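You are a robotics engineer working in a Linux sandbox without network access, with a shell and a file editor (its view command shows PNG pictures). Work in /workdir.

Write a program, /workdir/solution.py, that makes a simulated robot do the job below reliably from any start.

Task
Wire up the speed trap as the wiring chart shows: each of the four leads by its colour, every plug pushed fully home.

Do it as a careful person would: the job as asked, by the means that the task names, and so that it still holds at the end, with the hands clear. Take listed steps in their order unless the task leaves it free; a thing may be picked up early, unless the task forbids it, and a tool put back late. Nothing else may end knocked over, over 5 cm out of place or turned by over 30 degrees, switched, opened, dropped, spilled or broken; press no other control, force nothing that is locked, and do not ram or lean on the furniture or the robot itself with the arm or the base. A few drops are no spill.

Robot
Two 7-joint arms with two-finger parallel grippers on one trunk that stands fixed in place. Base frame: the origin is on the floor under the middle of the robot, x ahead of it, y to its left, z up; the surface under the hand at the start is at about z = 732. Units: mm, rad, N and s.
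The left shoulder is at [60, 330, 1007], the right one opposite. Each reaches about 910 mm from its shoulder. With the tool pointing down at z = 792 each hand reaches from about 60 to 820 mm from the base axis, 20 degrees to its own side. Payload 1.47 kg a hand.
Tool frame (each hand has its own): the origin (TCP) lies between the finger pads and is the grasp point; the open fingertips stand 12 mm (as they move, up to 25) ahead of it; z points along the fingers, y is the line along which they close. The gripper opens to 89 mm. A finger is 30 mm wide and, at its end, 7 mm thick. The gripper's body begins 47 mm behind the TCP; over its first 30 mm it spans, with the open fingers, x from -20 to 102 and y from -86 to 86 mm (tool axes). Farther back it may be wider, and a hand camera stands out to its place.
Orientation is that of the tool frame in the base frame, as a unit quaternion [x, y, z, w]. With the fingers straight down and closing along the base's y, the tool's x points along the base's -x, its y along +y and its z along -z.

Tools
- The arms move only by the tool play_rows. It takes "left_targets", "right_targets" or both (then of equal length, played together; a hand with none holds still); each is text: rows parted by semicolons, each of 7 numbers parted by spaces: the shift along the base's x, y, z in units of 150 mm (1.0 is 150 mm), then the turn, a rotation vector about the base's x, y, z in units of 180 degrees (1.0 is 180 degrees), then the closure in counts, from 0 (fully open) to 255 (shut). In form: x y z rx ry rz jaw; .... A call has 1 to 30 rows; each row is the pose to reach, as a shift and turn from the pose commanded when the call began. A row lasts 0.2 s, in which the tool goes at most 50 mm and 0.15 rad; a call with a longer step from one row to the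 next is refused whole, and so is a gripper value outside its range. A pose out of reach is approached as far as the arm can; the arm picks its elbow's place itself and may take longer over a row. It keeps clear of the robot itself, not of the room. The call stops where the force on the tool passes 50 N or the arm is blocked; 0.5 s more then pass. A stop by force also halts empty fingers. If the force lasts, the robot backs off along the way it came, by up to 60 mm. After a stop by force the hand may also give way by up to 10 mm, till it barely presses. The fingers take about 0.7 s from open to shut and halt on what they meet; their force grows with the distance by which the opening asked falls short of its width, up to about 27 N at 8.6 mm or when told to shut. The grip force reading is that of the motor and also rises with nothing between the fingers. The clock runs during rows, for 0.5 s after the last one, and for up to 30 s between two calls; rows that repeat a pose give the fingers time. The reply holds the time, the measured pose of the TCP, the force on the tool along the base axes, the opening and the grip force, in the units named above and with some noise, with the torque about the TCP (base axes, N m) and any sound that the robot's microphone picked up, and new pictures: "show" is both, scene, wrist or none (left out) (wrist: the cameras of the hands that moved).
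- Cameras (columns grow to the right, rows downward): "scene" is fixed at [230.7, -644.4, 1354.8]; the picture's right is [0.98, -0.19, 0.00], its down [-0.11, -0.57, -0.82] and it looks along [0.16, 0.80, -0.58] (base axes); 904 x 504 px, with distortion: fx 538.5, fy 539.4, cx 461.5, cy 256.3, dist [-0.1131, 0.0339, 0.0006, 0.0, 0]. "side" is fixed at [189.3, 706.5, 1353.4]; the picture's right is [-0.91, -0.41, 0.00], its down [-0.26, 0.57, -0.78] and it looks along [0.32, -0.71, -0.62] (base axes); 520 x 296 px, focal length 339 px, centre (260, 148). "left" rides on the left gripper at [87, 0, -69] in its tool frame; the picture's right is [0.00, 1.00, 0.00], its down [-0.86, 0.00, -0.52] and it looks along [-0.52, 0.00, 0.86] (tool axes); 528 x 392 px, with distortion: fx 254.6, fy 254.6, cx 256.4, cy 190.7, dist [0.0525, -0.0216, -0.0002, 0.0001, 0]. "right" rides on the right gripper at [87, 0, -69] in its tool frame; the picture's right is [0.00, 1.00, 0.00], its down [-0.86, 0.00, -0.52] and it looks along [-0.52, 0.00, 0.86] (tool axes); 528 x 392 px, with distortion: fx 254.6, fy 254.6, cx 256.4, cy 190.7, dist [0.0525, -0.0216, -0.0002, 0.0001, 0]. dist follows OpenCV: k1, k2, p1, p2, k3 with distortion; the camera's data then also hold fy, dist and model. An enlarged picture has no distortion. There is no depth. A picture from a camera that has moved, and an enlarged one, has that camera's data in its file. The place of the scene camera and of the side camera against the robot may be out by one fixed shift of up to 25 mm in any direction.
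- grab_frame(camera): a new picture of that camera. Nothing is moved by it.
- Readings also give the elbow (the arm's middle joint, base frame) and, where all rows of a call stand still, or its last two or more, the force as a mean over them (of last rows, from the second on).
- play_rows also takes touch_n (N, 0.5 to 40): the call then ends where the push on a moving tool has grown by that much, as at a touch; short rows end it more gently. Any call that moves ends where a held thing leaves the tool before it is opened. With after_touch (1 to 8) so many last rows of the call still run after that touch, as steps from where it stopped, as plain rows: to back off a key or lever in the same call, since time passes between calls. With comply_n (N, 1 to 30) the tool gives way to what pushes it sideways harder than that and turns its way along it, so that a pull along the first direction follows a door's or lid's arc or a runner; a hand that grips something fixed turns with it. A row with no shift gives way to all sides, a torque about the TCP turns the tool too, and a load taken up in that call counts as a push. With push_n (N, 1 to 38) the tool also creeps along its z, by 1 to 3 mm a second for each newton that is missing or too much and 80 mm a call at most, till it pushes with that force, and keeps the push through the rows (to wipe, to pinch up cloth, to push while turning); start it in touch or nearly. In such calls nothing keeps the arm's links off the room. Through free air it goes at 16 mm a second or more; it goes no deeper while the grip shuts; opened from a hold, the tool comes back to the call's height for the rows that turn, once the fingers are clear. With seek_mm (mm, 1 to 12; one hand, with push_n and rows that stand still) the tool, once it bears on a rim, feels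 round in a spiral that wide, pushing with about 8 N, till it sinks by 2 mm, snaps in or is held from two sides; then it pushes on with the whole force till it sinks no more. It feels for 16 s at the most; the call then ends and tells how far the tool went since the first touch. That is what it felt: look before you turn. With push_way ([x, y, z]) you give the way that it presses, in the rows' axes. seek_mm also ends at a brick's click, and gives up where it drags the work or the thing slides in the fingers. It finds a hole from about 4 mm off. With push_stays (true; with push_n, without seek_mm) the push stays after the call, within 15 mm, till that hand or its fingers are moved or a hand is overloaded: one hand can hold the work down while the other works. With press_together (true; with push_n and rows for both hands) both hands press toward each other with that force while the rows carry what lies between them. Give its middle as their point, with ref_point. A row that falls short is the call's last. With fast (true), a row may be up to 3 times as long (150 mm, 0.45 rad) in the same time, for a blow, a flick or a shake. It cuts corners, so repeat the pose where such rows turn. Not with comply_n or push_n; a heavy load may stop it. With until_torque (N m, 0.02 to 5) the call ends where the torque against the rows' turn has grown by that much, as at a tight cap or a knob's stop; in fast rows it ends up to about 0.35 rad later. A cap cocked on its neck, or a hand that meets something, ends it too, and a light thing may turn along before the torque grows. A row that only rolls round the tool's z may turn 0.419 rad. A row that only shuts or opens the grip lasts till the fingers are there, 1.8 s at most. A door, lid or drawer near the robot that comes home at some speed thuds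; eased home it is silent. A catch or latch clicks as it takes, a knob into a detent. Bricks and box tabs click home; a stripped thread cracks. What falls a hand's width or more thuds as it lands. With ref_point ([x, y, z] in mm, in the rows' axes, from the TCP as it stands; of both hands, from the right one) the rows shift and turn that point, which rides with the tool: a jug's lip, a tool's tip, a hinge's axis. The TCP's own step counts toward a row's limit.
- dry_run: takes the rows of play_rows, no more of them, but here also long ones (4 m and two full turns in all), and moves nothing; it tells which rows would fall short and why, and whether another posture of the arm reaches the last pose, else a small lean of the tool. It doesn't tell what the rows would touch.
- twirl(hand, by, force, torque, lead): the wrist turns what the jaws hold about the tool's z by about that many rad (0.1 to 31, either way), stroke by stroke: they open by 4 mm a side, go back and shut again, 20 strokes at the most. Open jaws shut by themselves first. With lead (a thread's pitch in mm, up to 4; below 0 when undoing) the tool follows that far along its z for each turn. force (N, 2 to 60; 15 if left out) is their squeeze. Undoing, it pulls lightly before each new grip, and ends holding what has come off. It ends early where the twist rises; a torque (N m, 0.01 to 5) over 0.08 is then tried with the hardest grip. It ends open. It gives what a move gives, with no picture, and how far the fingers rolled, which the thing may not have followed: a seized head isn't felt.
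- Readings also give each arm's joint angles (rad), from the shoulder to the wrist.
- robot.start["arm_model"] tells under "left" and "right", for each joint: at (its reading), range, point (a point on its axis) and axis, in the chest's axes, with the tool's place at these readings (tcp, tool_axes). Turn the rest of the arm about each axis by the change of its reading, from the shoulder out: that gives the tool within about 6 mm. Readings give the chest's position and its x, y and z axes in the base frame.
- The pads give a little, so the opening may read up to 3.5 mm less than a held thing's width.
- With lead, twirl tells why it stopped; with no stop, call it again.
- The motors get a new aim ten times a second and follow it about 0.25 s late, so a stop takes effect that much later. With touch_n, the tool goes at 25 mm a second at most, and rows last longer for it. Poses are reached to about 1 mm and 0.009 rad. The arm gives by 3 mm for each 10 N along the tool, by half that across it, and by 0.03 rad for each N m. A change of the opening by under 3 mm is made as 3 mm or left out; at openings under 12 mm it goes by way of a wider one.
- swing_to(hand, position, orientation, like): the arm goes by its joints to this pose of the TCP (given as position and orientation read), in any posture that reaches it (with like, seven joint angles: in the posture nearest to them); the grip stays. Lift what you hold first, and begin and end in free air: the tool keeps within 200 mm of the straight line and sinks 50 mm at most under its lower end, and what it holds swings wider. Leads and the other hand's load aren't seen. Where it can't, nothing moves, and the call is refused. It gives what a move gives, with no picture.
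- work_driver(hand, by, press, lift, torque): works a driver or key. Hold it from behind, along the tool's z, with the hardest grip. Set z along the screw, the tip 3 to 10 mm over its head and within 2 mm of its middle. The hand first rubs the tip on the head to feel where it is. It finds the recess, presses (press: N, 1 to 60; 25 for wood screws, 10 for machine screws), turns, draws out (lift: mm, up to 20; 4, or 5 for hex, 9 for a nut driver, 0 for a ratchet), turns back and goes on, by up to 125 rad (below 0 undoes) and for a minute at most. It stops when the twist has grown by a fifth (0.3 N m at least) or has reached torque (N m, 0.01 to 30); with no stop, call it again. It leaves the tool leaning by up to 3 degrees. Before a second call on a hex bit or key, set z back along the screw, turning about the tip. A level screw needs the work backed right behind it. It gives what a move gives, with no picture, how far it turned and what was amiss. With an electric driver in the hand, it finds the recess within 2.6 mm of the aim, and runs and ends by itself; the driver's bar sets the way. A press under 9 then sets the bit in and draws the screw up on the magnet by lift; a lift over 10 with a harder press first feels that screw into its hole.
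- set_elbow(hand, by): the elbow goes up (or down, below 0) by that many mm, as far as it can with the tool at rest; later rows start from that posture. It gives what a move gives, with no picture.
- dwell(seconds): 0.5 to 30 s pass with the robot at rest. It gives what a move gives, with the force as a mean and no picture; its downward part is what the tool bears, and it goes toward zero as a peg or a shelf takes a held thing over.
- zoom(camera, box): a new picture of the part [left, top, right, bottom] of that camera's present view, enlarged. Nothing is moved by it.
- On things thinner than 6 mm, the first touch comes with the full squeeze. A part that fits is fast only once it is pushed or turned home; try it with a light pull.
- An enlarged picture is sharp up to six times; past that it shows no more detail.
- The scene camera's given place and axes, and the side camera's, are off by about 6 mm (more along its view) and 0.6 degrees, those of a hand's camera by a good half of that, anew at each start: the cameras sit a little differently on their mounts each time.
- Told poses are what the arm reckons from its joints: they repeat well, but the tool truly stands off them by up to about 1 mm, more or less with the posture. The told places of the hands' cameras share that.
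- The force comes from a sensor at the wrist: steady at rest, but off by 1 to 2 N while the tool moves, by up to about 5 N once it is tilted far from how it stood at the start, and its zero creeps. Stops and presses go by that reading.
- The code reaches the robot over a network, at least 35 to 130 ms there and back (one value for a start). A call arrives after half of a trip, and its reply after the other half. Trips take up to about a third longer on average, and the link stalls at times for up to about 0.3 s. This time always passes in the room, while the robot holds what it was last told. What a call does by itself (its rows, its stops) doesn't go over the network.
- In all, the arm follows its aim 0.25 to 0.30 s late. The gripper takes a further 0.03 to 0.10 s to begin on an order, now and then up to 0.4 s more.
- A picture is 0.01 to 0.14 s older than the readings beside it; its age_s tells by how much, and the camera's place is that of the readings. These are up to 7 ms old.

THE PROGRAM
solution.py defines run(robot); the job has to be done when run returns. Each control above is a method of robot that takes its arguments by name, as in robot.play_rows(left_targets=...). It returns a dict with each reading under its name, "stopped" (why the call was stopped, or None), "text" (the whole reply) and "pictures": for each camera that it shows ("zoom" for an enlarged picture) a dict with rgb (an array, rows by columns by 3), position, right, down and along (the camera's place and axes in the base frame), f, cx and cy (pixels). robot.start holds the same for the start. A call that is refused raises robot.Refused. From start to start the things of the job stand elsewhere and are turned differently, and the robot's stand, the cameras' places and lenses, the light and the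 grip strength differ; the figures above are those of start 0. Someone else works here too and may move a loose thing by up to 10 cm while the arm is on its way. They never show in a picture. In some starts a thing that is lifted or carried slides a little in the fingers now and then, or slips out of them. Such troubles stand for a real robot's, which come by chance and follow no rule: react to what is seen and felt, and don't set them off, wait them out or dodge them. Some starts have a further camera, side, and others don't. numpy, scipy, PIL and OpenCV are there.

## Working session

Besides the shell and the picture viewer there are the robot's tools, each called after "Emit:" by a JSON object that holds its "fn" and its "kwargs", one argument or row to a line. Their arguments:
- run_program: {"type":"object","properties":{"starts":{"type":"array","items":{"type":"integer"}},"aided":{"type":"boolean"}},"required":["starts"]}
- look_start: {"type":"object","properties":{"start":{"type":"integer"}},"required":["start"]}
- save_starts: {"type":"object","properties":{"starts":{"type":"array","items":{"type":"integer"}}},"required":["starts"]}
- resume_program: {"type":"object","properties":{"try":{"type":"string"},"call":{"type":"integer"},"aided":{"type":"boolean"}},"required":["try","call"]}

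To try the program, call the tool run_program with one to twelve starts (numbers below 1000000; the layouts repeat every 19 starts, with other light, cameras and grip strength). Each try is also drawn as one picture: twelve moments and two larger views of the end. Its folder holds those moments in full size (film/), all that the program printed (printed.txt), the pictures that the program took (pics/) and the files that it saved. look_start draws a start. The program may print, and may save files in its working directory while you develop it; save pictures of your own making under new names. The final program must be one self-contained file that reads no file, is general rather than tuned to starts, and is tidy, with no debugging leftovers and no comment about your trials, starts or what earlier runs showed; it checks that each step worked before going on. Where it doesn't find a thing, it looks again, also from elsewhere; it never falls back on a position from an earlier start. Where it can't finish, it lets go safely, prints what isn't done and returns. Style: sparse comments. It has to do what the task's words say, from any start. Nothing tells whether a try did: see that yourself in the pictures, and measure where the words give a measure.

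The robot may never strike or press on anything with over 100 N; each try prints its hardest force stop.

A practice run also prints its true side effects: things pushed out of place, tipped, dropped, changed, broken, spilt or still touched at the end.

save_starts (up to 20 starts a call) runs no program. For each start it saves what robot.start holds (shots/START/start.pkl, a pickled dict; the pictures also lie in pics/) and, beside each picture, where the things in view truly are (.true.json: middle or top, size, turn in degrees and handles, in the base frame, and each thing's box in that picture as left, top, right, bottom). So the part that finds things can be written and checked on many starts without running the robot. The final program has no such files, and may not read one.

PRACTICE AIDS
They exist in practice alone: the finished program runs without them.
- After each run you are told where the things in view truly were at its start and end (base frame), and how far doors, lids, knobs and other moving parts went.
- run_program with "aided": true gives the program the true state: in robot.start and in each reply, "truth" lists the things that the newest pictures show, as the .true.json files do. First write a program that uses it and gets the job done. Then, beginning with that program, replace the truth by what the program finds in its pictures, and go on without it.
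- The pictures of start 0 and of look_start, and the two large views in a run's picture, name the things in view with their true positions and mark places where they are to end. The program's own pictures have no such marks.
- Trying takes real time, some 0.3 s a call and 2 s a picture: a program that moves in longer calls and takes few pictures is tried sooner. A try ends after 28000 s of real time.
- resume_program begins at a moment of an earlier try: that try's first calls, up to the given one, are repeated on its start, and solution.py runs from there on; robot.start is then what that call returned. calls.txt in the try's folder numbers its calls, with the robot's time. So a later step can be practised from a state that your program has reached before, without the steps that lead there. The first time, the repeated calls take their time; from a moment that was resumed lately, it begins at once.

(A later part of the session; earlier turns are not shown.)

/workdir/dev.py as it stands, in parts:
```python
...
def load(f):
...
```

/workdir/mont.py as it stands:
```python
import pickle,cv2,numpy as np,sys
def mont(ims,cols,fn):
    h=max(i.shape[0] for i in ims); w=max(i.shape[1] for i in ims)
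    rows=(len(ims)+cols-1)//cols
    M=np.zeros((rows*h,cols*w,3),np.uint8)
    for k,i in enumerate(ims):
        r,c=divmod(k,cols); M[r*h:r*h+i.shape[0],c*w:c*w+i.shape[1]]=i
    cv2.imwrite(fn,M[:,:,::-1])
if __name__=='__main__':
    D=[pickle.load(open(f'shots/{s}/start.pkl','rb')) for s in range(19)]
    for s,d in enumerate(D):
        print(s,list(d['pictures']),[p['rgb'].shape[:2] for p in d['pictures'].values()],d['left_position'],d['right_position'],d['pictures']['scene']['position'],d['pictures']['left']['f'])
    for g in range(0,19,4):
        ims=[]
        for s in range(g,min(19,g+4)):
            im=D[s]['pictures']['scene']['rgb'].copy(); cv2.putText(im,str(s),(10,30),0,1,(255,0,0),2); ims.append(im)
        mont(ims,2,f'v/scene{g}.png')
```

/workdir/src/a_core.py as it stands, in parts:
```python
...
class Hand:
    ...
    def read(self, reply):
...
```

```bash
cd /workdir && cat src/d_room.py src/e_bench.py src/dbg.py
```

```text
GRIP_BACK = 23.0  # from the TCP to the held plug's shoulder
GRIP_DEPTH = 19.5  # from the TCP to the held plug's axis
GRIP_OPENING = 20.0
TIPS = 25.0
KEEP_IN = (-250, -5, -465, 195)  # where on the table a lead may be slid to


def gripper_points(opening):
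    """Points all over the gripper's outside, in the tool frame."""
    tip, half, knuckle = tips(opening), opening / 2, 53 + 0.38 * opening
    slices = [(t, -16, 16, half + thick) for t, thick in ((0, 7), (11, 7), (13, 13), (29, 13), (45, 15))]
    slices += [(t, -18, 18, np.interp(t, [45, 66], [half + 15, knuckle])) for t in (52, 59, 66)]
    slices += [(73, -20, 35, knuckle), (85, -20, 35, knuckle), (97, -20, 35, 52), (107, -55, 35, 35), (88, 35, 102, 25)]
    return np.vstack([corners(np.linspace(x0, x1, 3), np.linspace(-y, y, 5), [tip - t]) for t, x0, x1, y in slices])


def unit_room(at, axes, opening):
    """The gap between the gripper and the units, for one or many places of the TCP."""
    points = np.asarray(at)[..., None, None, :] + (gripper_points(opening) @ axes.T)[:, None]
    low, high = np.c_[UNITS[:, [0, 2]], np.full(len(UNITS), -100)], UNITS[:, [1, 3, 4]]
    return box_gap(np.maximum(low - points, points - high)).min((-1, -2))


def box_gap(outside):
    return np.linalg.norm(np.maximum(outside, 0), axis=-1) + np.minimum(outside.max(-1), 0)


def finger_room(at, axes, opening, balls):
    """The gap between balls and fingers that come straight down, for one or many places of the TCP."""
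    p = (balls[:, :3] - np.asarray(at)[..., None, :]) @ axes
    above = tips(opening) - p[..., 2]
    outer = opening / 2 + np.interp(above, [11, 13, 45, 66], [7, 13, 15, 53])
    return (box_gap(np.stack([abs(p[..., 0]) - 16, abs(p[..., 1]) - outer, -above], -1)) - balls[:, 3]).min(-1)


def grip_pose(plug):
    """The tool pose that grips a plug from above."""
    axes = rz(heading(plug.way)) @ DOWN
    middle = plug.point(-13.0)
    return middle + axes[:, 0] * (GRIP_BACK - 13) + GRIP_DEPTH * UP, axes


def behind_loop(at, socket, loops):
    """Whether a finished loop stands between places and the socket, so that the cable would hook it."""
    at = np.asarray(at)[..., None, :]
    return ((abs(loops[:, 0] - at[..., 0]) < 8) & ((loops[:, 1] - at[..., 1]) * (loops[:, 1] - socket[1]) < 0)).any(-1)


def inside_bounds(points):
    return ((points[..., 0] > KEEP_IN[0]) & (points[..., 0] < KEEP_IN[1])
            & (points[..., 1] > KEEP_IN[2]) & (points[..., 1] < KEEP_IN[3]))


class End:
    """A loose plug of a lead, its socket and what is in its way."""

    def __init__(self, lead, k, socket, leads):
        self.lead, self.k, self.socket, self.plug = lead, k, socket, lead.plugs[k]
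        self.hole = HOLES[list(SOCKETS).index(socket)]
        others = [l for l in leads if l is not lead]
        self.foreign = np.vstack([l.balls() for l in others] + [[[1e3, 0, 0, 0]]])
        self.balls = np.vstack([self.foreign, lead.balls(without=k)])
        self.loops = np.vstack([l.cable for l in others if l.homed == 2 and CABLE[l.colour] < 300] + [[[1e3, 0, 0]]])
        self.at, self.axes = grip_pose(self.plug)

    def room(self, at=None, balls=None):
        """How much room to spare the gripper has to take the plug where it is, or with the TCP at other places."""
        at = self.at if at is None else at
        room = np.minimum(unit_room(at, self.axes, GRIP_OPENING) - 3,
                          finger_room(at, self.axes, GRIP_OPENING, self.balls if balls is None else balls) - 1.5)
        return np.where(behind_loop(at, self.hole, self.loops), np.minimum(room, -10), room)

    def slides(self):
        """Ways to slide the plug free as (cost, pressed point, tool axes, path of shifts), best first."""
        cable = self.lead.cable_from(self.k)
        way = unit(self.plug.way * [1, 1, 0])
        side = np.cross(UP, way)
        angles, lengths = (a.ravel() for a in np.meshgrid(np.radians(np.arange(0, 360, 15)), [15, 28, 42, 58, 75, 95, 120]))
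        shifts = lengths[:, None] * np.c_[np.cos(angles), np.sin(angles), 0 * angles]
        low = self.foreign[self.foreign[:, 2] < 13]
        high = np.vstack([self.foreign[self.foreign[:, 2] >= 13], [[1e3, 0, 0, 0]]])
        options = []
        for i in [4, 7, 11, 15, 20, 26, 33, 41, 50, 60, 72]:
            if i > len(cable) - 5 or cable[i, 2] > 24:
                continue
            tangent = unit((cable[i - 3] - cable[i + 3]) * [1, 1, 0])
            along, across = shifts @ tangent, shifts @ np.cross(UP, tangent)
            pulled = np.minimum(along, 0) - (np.hypot(across, 70) - 70) * ramp(i, 15, 40)
            moved = (np.outer(pulled + np.maximum(along, 0) * (1 - ramp(i, 15, 40)), way)
                     + np.outer(across * np.interp(i, [8, 25, 45], [1.0, 0.7, 0]), side))
            middles = self.plug.point(-13.0) + moved
            swept = self.plug.point(-13.0) + moved[:, None] * np.linspace(0.15, 1, 8)[:, None]
            offset = low[:, :3] - swept[:, :, None]
            shoved = ((abs(offset @ way + 6) < 24) & (abs(offset @ side) < 6 + low[:, 3])).any(1)
            shoves = shoved.any(1) & (abs(moved @ side) > 10)
            room = self.room(self.at + moved, self.foreign)
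            far = cable[-1] + np.outer(np.minimum(along, 0) * 0.7, tangent)
            fine = inside_bounds(middles + 24 * way) & inside_bounds(cable[i] + shifts)
            if self.lead.homed:
                fine &= np.linalg.norm(cable[i] + shifts - cable[-1], axis=1) < 3 * (len(cable) - i) - 15
            else:
                fine &= inside_bounds(far - 45 * tangent) | (along > -8)
            cost = (0.12 * lengths + 0.15 * i + 12 * shoves + 3 * np.maximum(12 - room, 0)
                    + 0.1 * np.maximum(along, 0) + 0.25 * np.maximum(-190 - middles[:, 0], 0))
            for yaw in {0.0, (heading(tangent) + np.pi / 2 + np.pi / 2) % np.pi - np.pi / 2}:
                for lean, aside in ((0, 0), (0, -6), (0.1, -6)):
                    axes = ry(-lean) @ rz(yaw) @ DOWN
                    at = at_height(cable[i], 3.0) + aside * X - TIPS * axes[:, 2]
                    if unit_room(at, axes, 0) > 3:
                        break
                else:
                    continue
                free = finger_room(at, axes, 0, self.foreign)
                if finger_room(at, axes, 0, high) < 1:
                    continue
                for n in np.argsort(cost + 1e3 * ~fine)[:12]:
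                    path = [shifts[n]]
                    if shoves[n]:
                        path.insert(0, shifts[n] + 25 * np.sign(moved[n] @ side) * side)
                    places = at + np.vstack([np.outer(np.linspace(0, 1, 12), p) for p in path])
                    if (fine[n] and inside_bounds(places).all() and unit_room(places, axes, 0).min() > 3
                            and finger_room(places, axes, 0, high).min() > -3):
                        options.append((cost[n] + 4 * np.clip(3 - free, 0, 8) + 2 * abs(yaw), at, axes, path))
                        break
        return sorted(options, key=lambda o: o[0])


WIRING = {"black": ("battery OUT", "timer POWER"), "red": ("timer COIL", "trap COIL"),
          "yellow": ("timer START", "trap GATE A"), "blue": ("timer STOP", "trap GATE B")}
# From the short loops outward, so that few plugs end up under a finished lead.
STAGES = (("battery OUT", "timer POWER"), ("trap COIL", "timer COIL"), ("trap GATE A", "trap GATE B"),
          ("timer STOP", "timer START"))
COLOUR_OF = {socket: colour for colour, pair in WIRING.items() for socket in pair}
HOVER = 165.0  # TCP height at which the fingers clear the units
CARRY = 85.0


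class Bench:
    """The two hands and what is known of the leads."""

    def __init__(self, robot):
        self.robot = robot
        self.hands = [Hand(robot, "left"), Hand(robot, "right")]
        self.leads = {}
        self.home = set()
        self.blocked = {socket: 0 for socket in COLOUR_OF}
        self.slid = {socket: [] for socket in COLOUR_OF}

    def other(self, hand):
        return self.hands[hand is self.hands[0]]

    def parking(self, hand):
        return hand.frame.local([320, hand.side * 440, 1020]), hand.frame.axes.T @ rz(0.4 * hand.side) @ DOWN

    def approach(self, hand, at, axes, opening):
        """Brings one hand to a pose over the table while the other makes room."""
        other = self.other(hand)
        if abs(at[1] - other.at[1]) < 230:
            other.go(*self.parking(other))
        while angle_between(axes, hand.axes) > 2.4:
            hand.go(axes=rz(1.5 * hand.side) @ hand.axes)
        hand.jaw = counts(opening)
        move({hand: (at, axes), other: self.parking(other)}, hold=1)
        hand.expect(at, axes)

    def find_units(self):
        rough = rough_panel([View(h.lens) for h in self.hands])
        for hand in self.hands:
            other = self.other(hand)
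            other.go(*self.parking(other))
            if not calibrate(hand, rough):
                return False
        self.hands[1].go(*self.parking(self.hands[1]))
        return True

    def plugged(self, colour):
        return [Plug(colour, [0, SOCKETS[s], SOCKET_HEIGHT], X, 1.0) for s in WIRING[colour] if s in self.home]

    def survey(self):
        views = []
        for back, aside in ((290, 10), (150, 90), (60, -20)):
            goals = {}
            for hand in self.hands:
                target = np.array([-140, -150 + hand.side * 150, 0])
                sight = target - [-back, target[1] + hand.side * aside, 345]
                axes = (rx(np.arctan2(sight[1], np.hypot(sight[0], sight[2])))
                        @ ry(0.272 - np.arctan2(sight[0], -sight[2])) @ DOWN)
                goals[hand] = aim(target, np.linalg.norm(sight), axes, row=120)
            move(goals, hold=2, opening=89)
            views += [hand.zoom([76, 0, 436, 270]) for hand in self.hands]
        dbg_save("survey", views=dbg_views(views), home=self.home)  #DBG
        seen = Seen(views, np.array([-140, -150, 0]))
        volume = seen.volume()
        leads = {c: find_lead(seen, volume[..., k], c, self.plugged(c)) for k, c in enumerate(COLOURS)}
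        self.leads = {c: lead for c, lead in leads.items() if lead}
        dbg_leads(self, seen)  #DBG

    def end_for(self, socket):
        """The loose plug that is to go into a socket, or None if it isn't seen."""
        lead = self.leads.get(COLOUR_OF[socket])
        if lead is None:
            return None
        side = 1 if WIRING[lead.colour][0] == socket else -1
        k = 1 if lead.homed else int(side * (lead.cable[-1, 1] - lead.cable[0, 1]) > 0)
        return lead.plugs[k] and End(lead, k, socket, self.leads.values())

    def hand_for(self, end):
        """A hand that can take the plug to its socket, or None."""
        yaw = heading(end.plug.way)
        for hand in self.hands[::1 if WIRING[end.lead.colour][0] == end.socket else -1]:
            twist = (hand.side * yaw + 1.0) % (2 * np.pi) - 1.0
            over = at_height(end.at, HOVER)
            poses = [(over, rz(hand.side * twist / 2) @ DOWN), (over, end.axes), (end.at, end.axes),
                     (end.hole + [-GRIP_BACK, 0, GRIP_DEPTH], DOWN)]
            if twist < 3.0 and hand.can_reach(poses):
                return hand
        return None

    def close_look(self, hand, end):
        """The plug, measured again from close by; the hand ends over it."""
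        middle = end.plug.point(-13.0)
        side = end.axes[:, 1] * (1 if end.axes[:2, 1] @ (np.array([-120, -100]) - middle[:2]) > 0 else -1)
        self.approach(hand, at_height(end.at, HOVER) + 75 * side, end.axes, GRIP_OPENING)
        views = [hand.zoom_on(middle, 3.5)]
        hand.reach(at_height(end.at, max(CARRY, end.at[2] + 45)), end.axes, hold=2)
        views.append(hand.zoom_on(middle, 3))
        dbg_save("close", views=dbg_views(views), plug=vars(end.plug))  #DBG
        seen = Seen(views, middle)
        colour = end.plug.colour
        plug = seen.search(colour, middle, 4, heading(end.plug.way) + np.radians(np.arange(-9, 10, 3)), step=1)
        plug = seen.settle(plug, level=RADIUS if middle[2] < 9 else None)
        dbg("  close", np.round(plug.point(-13.0) - middle, 1), np.round(plug.point(-13.0), 1), np.round(plug.way, 2), round(plug.score, 2))  #DBG
        if plug.score < (0.45 if colour == "black" else 0.7):
            raise Trouble(f"the {colour} plug isn't where it was")
        return plug

    def pick(self, hand, end):
        plug = self.close_look(hand, end)
        at, axes = grip_pose(plug)
        if unit_room(at, axes, GRIP_OPENING) < 2:
            raise Trouble("the plug is too near the units")
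        lying = plug.point(-13.0)[2] < RADIUS + 2
        hand.reach(at + 14 * UP, axes, step=25, hold=1)
        hand.go(at - (4 * UP if lying else 0), axes, step=2, touch_n=2.5)
        dbg("  touch", round(hand.at[2] - TIPS, 1), np.round(hand.at - at, 1))  #DBG
        if hand.at[2] > at[2] + 2.0:
            self.blocked[end.socket] += 1
            raise Trouble("something lies under the fingers")
        hand.go(hand.at + 0.5 * lying * UP)
        hand.go(hold=3, opening=0)
        if not 10.5 < hand.opening < 13.5:
            self.blocked[end.socket] += hand.opening > 13
            raise Trouble("the fingers didn't close on the plug")
        self.put_back = hand.at, hand.axes

    def holding(self, hand):
        return 10 < hand.opening < 13.5

    def carry(self, hand, at, axes):
        hand.reach(at, axes, step=20, spin=0.1)
        if not self.holding(hand):
            raise Trouble("the plug slipped out")

    def insert(self, hand, end):
        colour = end.plug.colour
        seated = hand.sockets[end.socket] + [-GRIP_BACK, 0, GRIP_DEPTH]
        before = seated - (PIN[colour] + 5) * X
        self.carry(hand, at_height(hand.at, CARRY), hand.axes)
        self.carry(hand, at_height(before - 15 * X, CARRY), DOWN)
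        hand.reach(before, DOWN, step=10, hold=2)
        view = hand.zoom_on(before + [GRIP_BACK - 6, 0, -GRIP_DEPTH], 4)
        dbg_save("held", views=dbg_views([view]), pose=(hand.at, hand.axes), colour=colour)  #DBG
        hand.go(seated + X, DOWN, step=1.5, touch_n=3)
        dbg("  contact", np.round(hand.at - seated, 1))  #DBG
        reply = hand.go(hold=9, push_n=26, push_way=list(hand.frame.axes[:, 0]), seek_mm=4)
        dbg("  pushed", np.round(hand.at - seated, 1), reply["text"].replace("\n", " | ") if "snap" not in reply["text"] else "snap")  #DBG
        view = hand.zoom_on(seated + [GRIP_BACK - 6, 0, -GRIP_DEPTH], 4)  #DBG
        dbg_save("home", views=dbg_views([view]), pose=(hand.at, hand.axes), colour=colour)  #DBG
        if hand.at[0] < seated[0] - 2.5:
            hand.go(hand.at - 20 * X, step=5)
            raise Trouble("the plug didn't go home")
        self.home.add(end.socket)
        hand.go(hold=2, opening=GRIP_OPENING)
        hand.go(hand.at + 30 * UP - X, step=10)

    def let_go(self, hand):
        """Lays a held plug back where it was taken, and lifts the hand clear."""
        if hand.jaw == counts(0) and hand.opening > 2:
            if hand.at[2] > 45:
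                at, axes = self.put_back
                hand.go(at_height(hand.at, CARRY), step=20)
                hand.go(at_height(at, CARRY), axes, step=20, spin=0.1)
                hand.go(at + 20 * UP, axes, step=20)
                hand.go(at, axes, step=3, touch_n=3)
            hand.go(hold=2, opening=hand.opening + 8)
        hand.go(at_height(hand.at, max(hand.at[2], 200)), step=30)

    def plug_in(self, hand, end):
        try:
            self.pick(hand, end)
            self.insert(hand, end)
        finally:
            self.let_go(hand)

    def slide(self, end):
        """Presses on the cable with shut fingertips and slides the plug to a better place."""
        tried = self.slid[end.socket]
        options = sorted(end.slides(), key=lambda o: o[0] + 10 * sum(
            np.linalg.norm(o[1] - at) < 12 and np.linalg.norm(o[3][-1] - shift) < 25 for at, shift in tried))
        for cost, at, axes, path in options[:5]:
            poses = [(at_height(at, HOVER), axes), (at, axes)] + [(at + shift, axes) for shift in path]
            hands = sorted(self.hands, key=lambda h: -h.side * h.frame.base(at)[1])
            hand = next((h for h in hands if h.can_reach(poses)), None)
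            if hand:
                break
        else:
            raise Trouble(f"no way to free the {end.plug.colour} plug")
        dbg("SLIDE", end.socket, hand.name, round(cost), np.round(at), np.round(path).tolist())  #DBG
        tried.append((at, path[-1]))
        self.blocked[end.socket] = 0
        try:
            self.approach(hand, at_height(at, HOVER), axes, 0)
            hand.reach(at + 22 * UP, axes, step=30, hold=1)
            hand.go(at - 6 * UP, axes, step=2.5, touch_n=2.5)
            dbg("  touch", round(hand.at[2] - at[2], 1))  #DBG
            if not -2 < hand.at[2] - at[2] < 6:
                raise Trouble("the fingertips didn't land on the cable")
            for shift in path:
                hand.go(at_height(at + shift, hand.at[2]), axes, step=5, push_n=4, hold=1)
        finally:
            hand.go(hand.at + 25 * UP, step=12)
            hand.go(at_height(hand.at, 200))

    def step(self):
        """Does the next thing: plugs an end in, or makes room for that."""
        stage = next(s for s in STAGES if not self.home.issuperset(s))
        ends = [end for end in (self.end_for(s) for s in stage if s not in self.home) if end]
        if not ends:
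            raise Trouble("no loose plug seen")
        for end in ends:
            dbg("  room", end.socket, round(float(end.room()), 1), self.blocked[end.socket])  #DBG
            hand = end.room() > 0 and not self.blocked[end.socket] and self.hand_for(end)
            if hand:
                dbg("PLUG", end.socket, hand.name)  #DBG
                return self.plug_in(hand, end)
        self.slide(min(ends, key=lambda e: len(self.slid[e.socket])))


def run(robot):
    bench = Bench(robot)
    bench.find_units()
    for _ in range(22):
        bench.survey()
        if len(bench.home) == len(COLOUR_OF):
            break
        try:
            bench.step()
        except Trouble as trouble:
            dbg("TROUBLE", trouble)  #DBG
            pass
    print(sorted(set(COLOUR_OF) - bench.home))


import pickle, time  #DBG
def dbg(*a):  #DBG
    print(*a, file=open("log.txt", "a"))  #DBG
def dbg_move(h, goal, o):  #DBG
    dbg("   ", h.name[0], np.round(goal[0], 1), "off", np.round(h.at - goal[0], 1), round(angle_between(goal[1], h.axes), 3), "w", h.opening, h.squeeze, "F", h.force, "j7", h.joints[6], (o["stopped"] or "")[:110], "t", o["clock"], [l for l in o["text"].split("\n") if not l.startswith(("left", "right", "chest", "clock", "stop"))] or "")  #DBG
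_N = [0]  #DBG
def dbg_save(tag, **data):  #DBG
    _N[0] += 1  #DBG
    pickle.dump(data, open(f"d{_N[0]:03d}_{tag}.pkl", "wb"))  #DBG
    dbg(f"saved d{_N[0]:03d}_{tag}")  #DBG
def dbg_views(views):  #DBG
    return [dict(vars(v)) for v in views]  #DBG
def dbg_leads(b, seen):  #DBG
    for c, l in b.leads.items():  #DBG
        dbg("  ", c, round(float(l.score), 1), len(l.cable) * 3, *[p and (("HOME", round(float(seen.likeness(c, p.shoulder[None], p.way[None])[0]), 2)) if k < l.homed else (np.round(p.point(-14.0)).astype(int).tolist(), round(np.degrees(heading(p.way))), round(p.score, 2))) for k, p in enumerate(l.plugs)])  #DBG
    pickle.dump({c: (l.cable, [p and vars(p) for p in l.plugs], l.homed) for c, l in b.leads.items()}, open(f"d{_N[0]:03d}_leads.pkl", "wb"))  #DBG
```

View /workdir/start0/pics/000_scene.png

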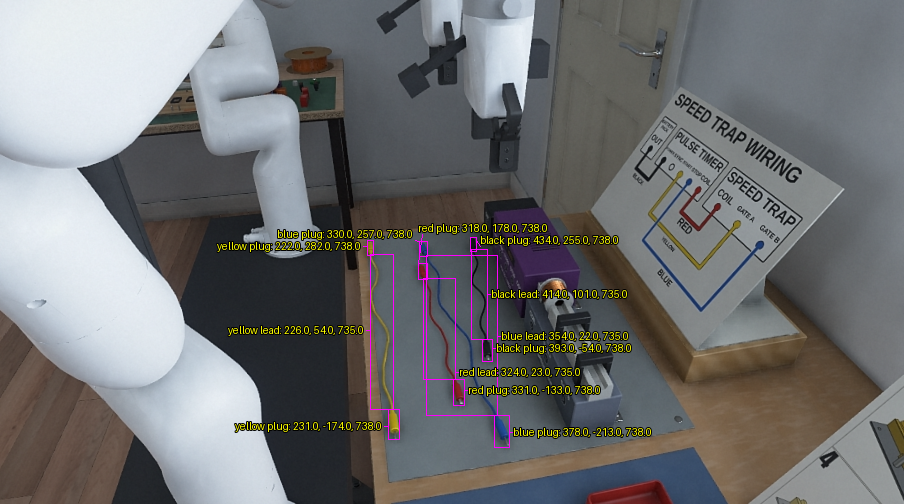

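```bash
cd /workdir && ls runs | tail -20; cat sm.sh; cat film.py; cat dev.py; cat t5.py; nproc; free -g; ./sm.sh runs/010_start0 | head -120
```

```text
007_start1
007_start16
007_start17
007_start2
008_start0
008_start1
008_start10
008_start11
008_start12
008_start14
008_start16
008_start17
008_start18
008_start2
008_start8
008_start9
009_start8
010_start0
010_start8
011_start0
#!/bin/bash
# brief log of a run
grep -E "^(PLUG|SLIDE|TROUBLE|  (close|touch|contact|pushed|held|seat)|saved.*survey)" $1/log.txt | sed 's/saved \(d[0-9]*\)_survey/\n\1/; s/np.float64//g' | tr '\n' '~' | sed 's/~~/\n/g; s/~/ ;/g; s/  */ /g' | cut -c1-${2:-330}; echo
exec(open('dev.py').read())
import os
run=sys.argv[1]; sel=sys.argv[2:]
ims=[]
for f in sorted(glob.glob(run+'/d*_survey.pkl')):
    n=os.path.basename(f)[:4]
    if sel and str(int(n[1:])) not in sel: continue
    d=load(f); im=top(d['views']).copy()
    try:
        for c,(cable,plugs,homed) in pickle.load(open(f.replace('survey','leads'),'rb')).items():
            v=d['views'][4:6]
            for p in cable[::2]:
                w=v[0] if p[1]>-150 else v[1]; q=w.at+(p-w.at)*(w.at[2]-4)/(w.at[2]-p[2])
                cv2.circle(im,toppx(q),0,RGB[c],-1)
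            for p in plugs[homed:]:
                if p: cv2.circle(im,toppx(p['shoulder']),3,RGB[c],1)
    except FileNotFoundError: pass
    cv2.putText(im,n,(540,20),0,.5,(255,255,255),1); ims.append(im)
mont(ims,3,'v/a.png')
import glob,pickle,sys,time
for f in sorted(glob.glob('/workdir/src/[a-z]_*.py')): exec(compile(open(f).read(),f,'exec'))
from mont import mont
def dbg(*a): pass
def dbg_save(*a,**k): pass
def load(f):
    d=pickle.load(open(glob.glob(f)[0],'rb'))
    if 'views' in d:
        out=[]
        for w in d['views']:
            if isinstance(w,dict): v=View.__new__(View); v.__dict__.update(w)
            else:
                P=Frame(*d['panel']); v=View(w[0],P); v.at=P.local(w[1]); v.axes=P.axes.T@w[2]
            out.append(v)
        d['views']=out
    if 'plug' in d: d['plug']=Plug(**d['plug'])
    return d
MID=np.array([-140,-150,0])
RGB={'black':(255,255,255),'red':(255,0,255),'blue':(0,255,255),'yellow':(0,255,0)}
def draw_plug(im,view,p,col=None):
    pts,n=p.outline(view.at)
    for u in view.project(pts): cv2.circle(im,(int(round(u[0]*8)),int(round(u[1]*8))),8,col or RGB[p.colour],-1,shift=3)
    cv2.circle(im,tuple(int(round(x)) for x in view.project(p.point(PIN[p.colour]))),2,(255,128,0),-1)
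def scoreim(sc):
    return (np.clip(np.nan_to_num(sc[...,:4])@np.array([[.8,.8,.8],[.8,0,0],[0,.2,1],[.7,.6,0]]),0,1)*255).astype(np.uint8)
def top(views,z=4,mm=1.3):
    Xs,Ys=np.meshgrid(np.arange(10,-290,-mm),np.arange(240,-530,-mm),indexing='ij'); pts=np.stack([Xs,Ys,0*Xs+z],-1)
    a,b=(v.sample(v.rgb,pts) for v in views[4:6])
    return np.where((Ys>-150)[...,None],a,b)
def toppx(p,mm=1.3): return int((240-p[1])/mm),int((10-p[0])/mm)
def leads_of(d):
    seen=Seen(d['views'],MID); V=seen.volume(); home=d.get('home',set())
    return seen,V,{c:find_lead(seen,V[...,k],c,[Plug(c,[0,SOCKETS[s],36],X,1.) for s in WIRING[c] if s in home]) for k,c in enumerate(COLOURS)}
exec(open('dev.py').read())
from multiprocessing import Pool
def one(s):
    d=load(f'runs/008_start{s}/d001_survey.pkl'); seen,V,L=leads_of(d); im=top(d['views']).copy()
    b=Bench.__new__(Bench); b.leads=L; out=f'{s}: '
    for sock in COLOUR_OF:
        e=b.end_for(sock); r=float(e.room()); out+=f'{r:.0f} '
        if r<=0:
            t=time.time(); o=e.slides()
            if o:
                c,at,ax,path=o[0]; out+=f'(c{c:.0f} {time.time()-t:.1f}s) '; p=at
                cv2.circle(im,toppx(at),4,RGB[e.plug.colour],1)
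                for sh in path: cv2.arrowedLine(im,toppx(p),toppx(at+sh),RGB[e.plug.colour],1); p=at+sh
            else: out+='(none) '
    print(out,flush=True); return im
if __name__=='__main__':
    cv2.setNumThreads(1)
    with Pool(2) as p: ims=p.map(one,(0,1,2,8,9,10,11,12,14,16,17,18))
    mont(ims,3,'v/a.png')
2
               total        used        free      shared  buff/cache   available
Mem:               3           0           3           0           0           3
Swap:              0           0           0
 ;d001 ;SLIDE battery OUT left 6 [-39. 97. 28.] [[-42.0, 0.0, 0.0]] ; touch 0.2
d002 ;PLUG battery OUT left ; close [ 0. -1. 2.] [-90.9 133.4 8.3] [-0.29 0.96 0. ] 1.2 ; touch 2.9 [0.2 0.3 0. ] ; contact [-9.2 0. 0.6] ; pushed [ 2.3 -0.1 2.3] snap
d006 ;SLIDE timer POWER left 4 [-106. -53. 28.] [[14.0, 24.0, 0.0]] ; touch 0.4
d007 ;SLIDE timer POWER left 2 [-99. -32. 28.] [[14.0, 4.0, 0.0]] ; touch -0.0
d008 ;SLIDE timer POWER left 3 [-92. -22. 28.] [[0.0, 15.0, 0.0]] ; touch -0.2
d009 ;SLIDE timer POWER left 3 [-96. -9. 28.] [[0.0, 15.0, 0.0]] ; touch -0.1
d010 ;SLIDE timer POWER left 3 [-105. 13. 28.] [[0.0, 15.0, 0.0]] ; touch -0.2
d011 ;SLIDE timer POWER left 4 [-117. 32. 28.] [[-4.0, 14.0, 0.0]] ; touch -0.0
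d012 ;PLUG timer POWER left ; close [0.2 0.4 0.7] [-86.4 -17.5 7. ] [ 0.55 -0.83 0.12] 1.07 ; touch 0.7 [ 0. -0.6 -0.8] ; contact [-10. -0.4 -0.3] ; pushed [ 2.1 -0.5 1.1] snap
d016 ;PLUG trap COIL right ; close [-0.6 0.8 -0.2] [-140. -254.5 6. ] [ 0.05 -1. 0.06] 1.0 ; touch 0.1 [ 0.8 -0.2 -0.5] ; contact [-9.8 0.4 -0.4] ; pushed [2.3 0.3 0.1] snap
d020 ;SLIDE timer COIL left 7 [-160. 23. 28.] [[-14.0, -24.0, 0.0]] ; touch -0.0
d021 ;PLUG timer COIL left ; close [-0.3 -0.5 0.2] [-170.2 34.8 6.4] [0.1 0.99 0.07] 1.0 ; touch 0.7 [ 0. -0.8 -0.3] ; contact [-9. -0.4 -0. ] ; pushed [ 1.4 -0.9 0.8] snap
d025 ;PLUG trap GATE A right ; close [-0.6 0.8 -0.9] [-240.5 -293.4 5.4] [ 0.03 -1. 0.06] 1.0 ; touch -0.2 [-0.5 -0.1 -0.1] ; contact [-11.8 0.8 -0.3] ; pushed [2.5 0.9 0.9] snap
d029 ;PLUG trap GATE B right ; close [-0.6 1.1 0.9] [ -93.4 -330.4 6.3] [ 0.08 -1. 0.06] 0.99 ; touch 0.1 [-0.1 0.7 -0.8] ; contact [-12.7 0.4 -0.8] ; pushed [ 1.2 0.7 -0.1] snap
d033 ;PLUG timer START left ; close [ 0.3 -0.1 0. ] [-242.1 111.6 6.6] [-0.25 0.97 0.04] 1.0 ;TROUBLE the left hand fell short
d035 ;PLUG timer START left ; close [ 0.6 -0.9 0.5] [-242. 111.1 6.7] [-0.25 0.97 0.05] 1.0 ;TROUBLE the left hand fell short
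d037 ;PLUG timer START left ; close [ 0.2 -0.4 -0.7] [-241.9 111.2 6.7] [-0.25 0.97 0.07] 1.0 ;TROUBLE the left hand fell short
d039 ;PLUG timer START left ; close [ 0.3 -0.6 -0.2] [-241.8 111. 7.3] [-0.25 0.97 0.05] 1.0 ;TROUBLE the left hand fell short
d041 ;PLUG timer START left ; close [ 0.3 -1. 0.3] [-241.9 110.9 7.1] [-0.25 0.97 0.06] 1.0 ;TROUBLE the left hand fell short
d043 ;PLUG timer START left ; close [ 0.8 -1.6 1.7] [-241.4 110.2 8.4] [-0.25 0.97 0.04] 1.0 ;TROUBLE the left hand fell short
d045 ;PLUG timer START left ; close [ 0.6 -0.9 0.1] [-241.7 110.9 7.3] [-0.25 0.97 0.06] 1.0 ;TROUBLE the left hand fell short
d047 ;PLUG timer START left ; close [ 0.6 -0.9 0.6] [-241.9 111.1 7.1] [-0.25 0.97 0.05] 1.0 ;TROUBLE the left hand fell short ;
```

```bash
cd /workdir && grep -E "HOME" runs/010_start8/log.txt | sed 's/np.float64//g' | tail -12 | cut -c1-150; cat t6.py; python3 - <<'E'
exec(open('dev.py').read())
d=load('runs/010_start8/d*_held.pkl'); print(d['views'][0].rgb.shape, d['views'][0].f)
d=load('runs/010_start8/d001_survey.pkl'); print(d['views'][0].rgb.shape, d['views'][0].f)
E
grep -n "snap" runs/010_start8/log.txt | head -3 | cut -c1-400; tail -5 runs/010_start8/calls.txt | cut -c1-200; ls runs/010_start8 | head -30; du -sh runs; df -h /workdir | tail -1
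```

```text
   black 4.0 276 ('HOME', 0.57) ('HOME', 0.57)
   red 4.0 270 ('HOME', 0.76) ('HOME', 0.9)
   blue 3.9 432 ('HOME', 0.81) ([-159, 78, 6], 91, 1.0)
   yellow 4.0 414 ('HOME', 0.94) ('HOME', 0.8)
   black 4.0 276 ('HOME', 0.57) ('HOME', 0.68)
   red 4.0 270 ('HOME', 0.77) ('HOME', 0.91)
   blue 3.7 432 ('HOME', 0.85) ([-173, 54, 6], 94, 1.0)
   yellow 4.0 414 ('HOME', 0.94) ('HOME', 0.82)
   black 4.0 276 ('HOME', 0.6) ('HOME', 0.64)
   red 3.9 267 ('HOME', 0.77) ('HOME', 0.91)
   blue 4.0 429 ('HOME', 0.95) ('HOME', 0.87)
   yellow 4.0 414 ('HOME', 0.94) ('HOME', 0.84)
exec(open('dev.py').read())
ims=[]
for f in sorted(glob.glob(sys.argv[1]+'/d*_h[eo][lm][de].pkl'))[:int(sys.argv[2])]:
    d=load(f); v=d['views'][0]; at,ax=d['pose']; im=v.rgb.copy()
    p=Plug(d['colour'],at+ax@[-GRIP_BACK,0,GRIP_DEPTH],-ax[:,0]); draw_plug(im,v,p)
    ims.append(cv2.resize(im,None,fx=.72,fy=.72,interpolation=cv2.INTER_AREA))
mont(ims,4,'v/a.png')
(393, 528, 3) [1022.8 1022.8]
(393, 528, 3) [376.7 376.7]
73:    l [-31.4 157.6  54.1] off [10.8  0.3  0.6] 0.076 w 12.0 27.7 F [-10.44761051  -1.23046119   1.84      ] j7 -3.074 stopped in row 10 (left hand): it sank and bears again, or is held from two sides; the commanded pose is now t t 111.3 ['the left tool went since the first touch: [8.9, 0.0, 0.5]', 'heard: snap']
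74:  pushed [ 2.3 -0.2 -0.7] snap
180:    l [-34.9  83.5  55. ] off [11.1  0.   0.1] 0.072 w 12.0 27.7 F [-10.66156573   0.78912371   0.43      ] j7 -2.412 stopped in row 10 (left hand): it sank and bears again, or is held from two sides; the commanded pose is now t t 241.1 ['the left tool went since the first touch: [9.1, -0.1, 0.8]', 'heard: snap']
342 532.7 s zoom
343 532.8 s zoom
344 534.4 s play_rows
345 534.5 s zoom
346 534.6 s zoom
calls.txt
d001_leads.pkl
d001_survey.pkl
d002_leads.pkl
d002_survey.pkl
d003_close.pkl
d004_held.pkl
d005_home.pkl
d006_leads.pkl
d006_survey.pkl
d007_leads.pkl
d007_survey.pkl
d008_leads.pkl
d008_survey.pkl
d009_leads.pkl
d009_survey.pkl
d010_close.pkl
d011_held.pkl
d012_home.pkl
d013_leads.pkl
d013_survey.pkl
d014_close.pkl
d015_held.pkl
d016_home.pkl
d017_leads.pkl
d017_survey.pkl
d018_close.pkl
d019_held.pkl
d020_home.pkl
d021_leads.pkl
677M	runs
/dev/vda        252G  2.2G   80G   3% /
```

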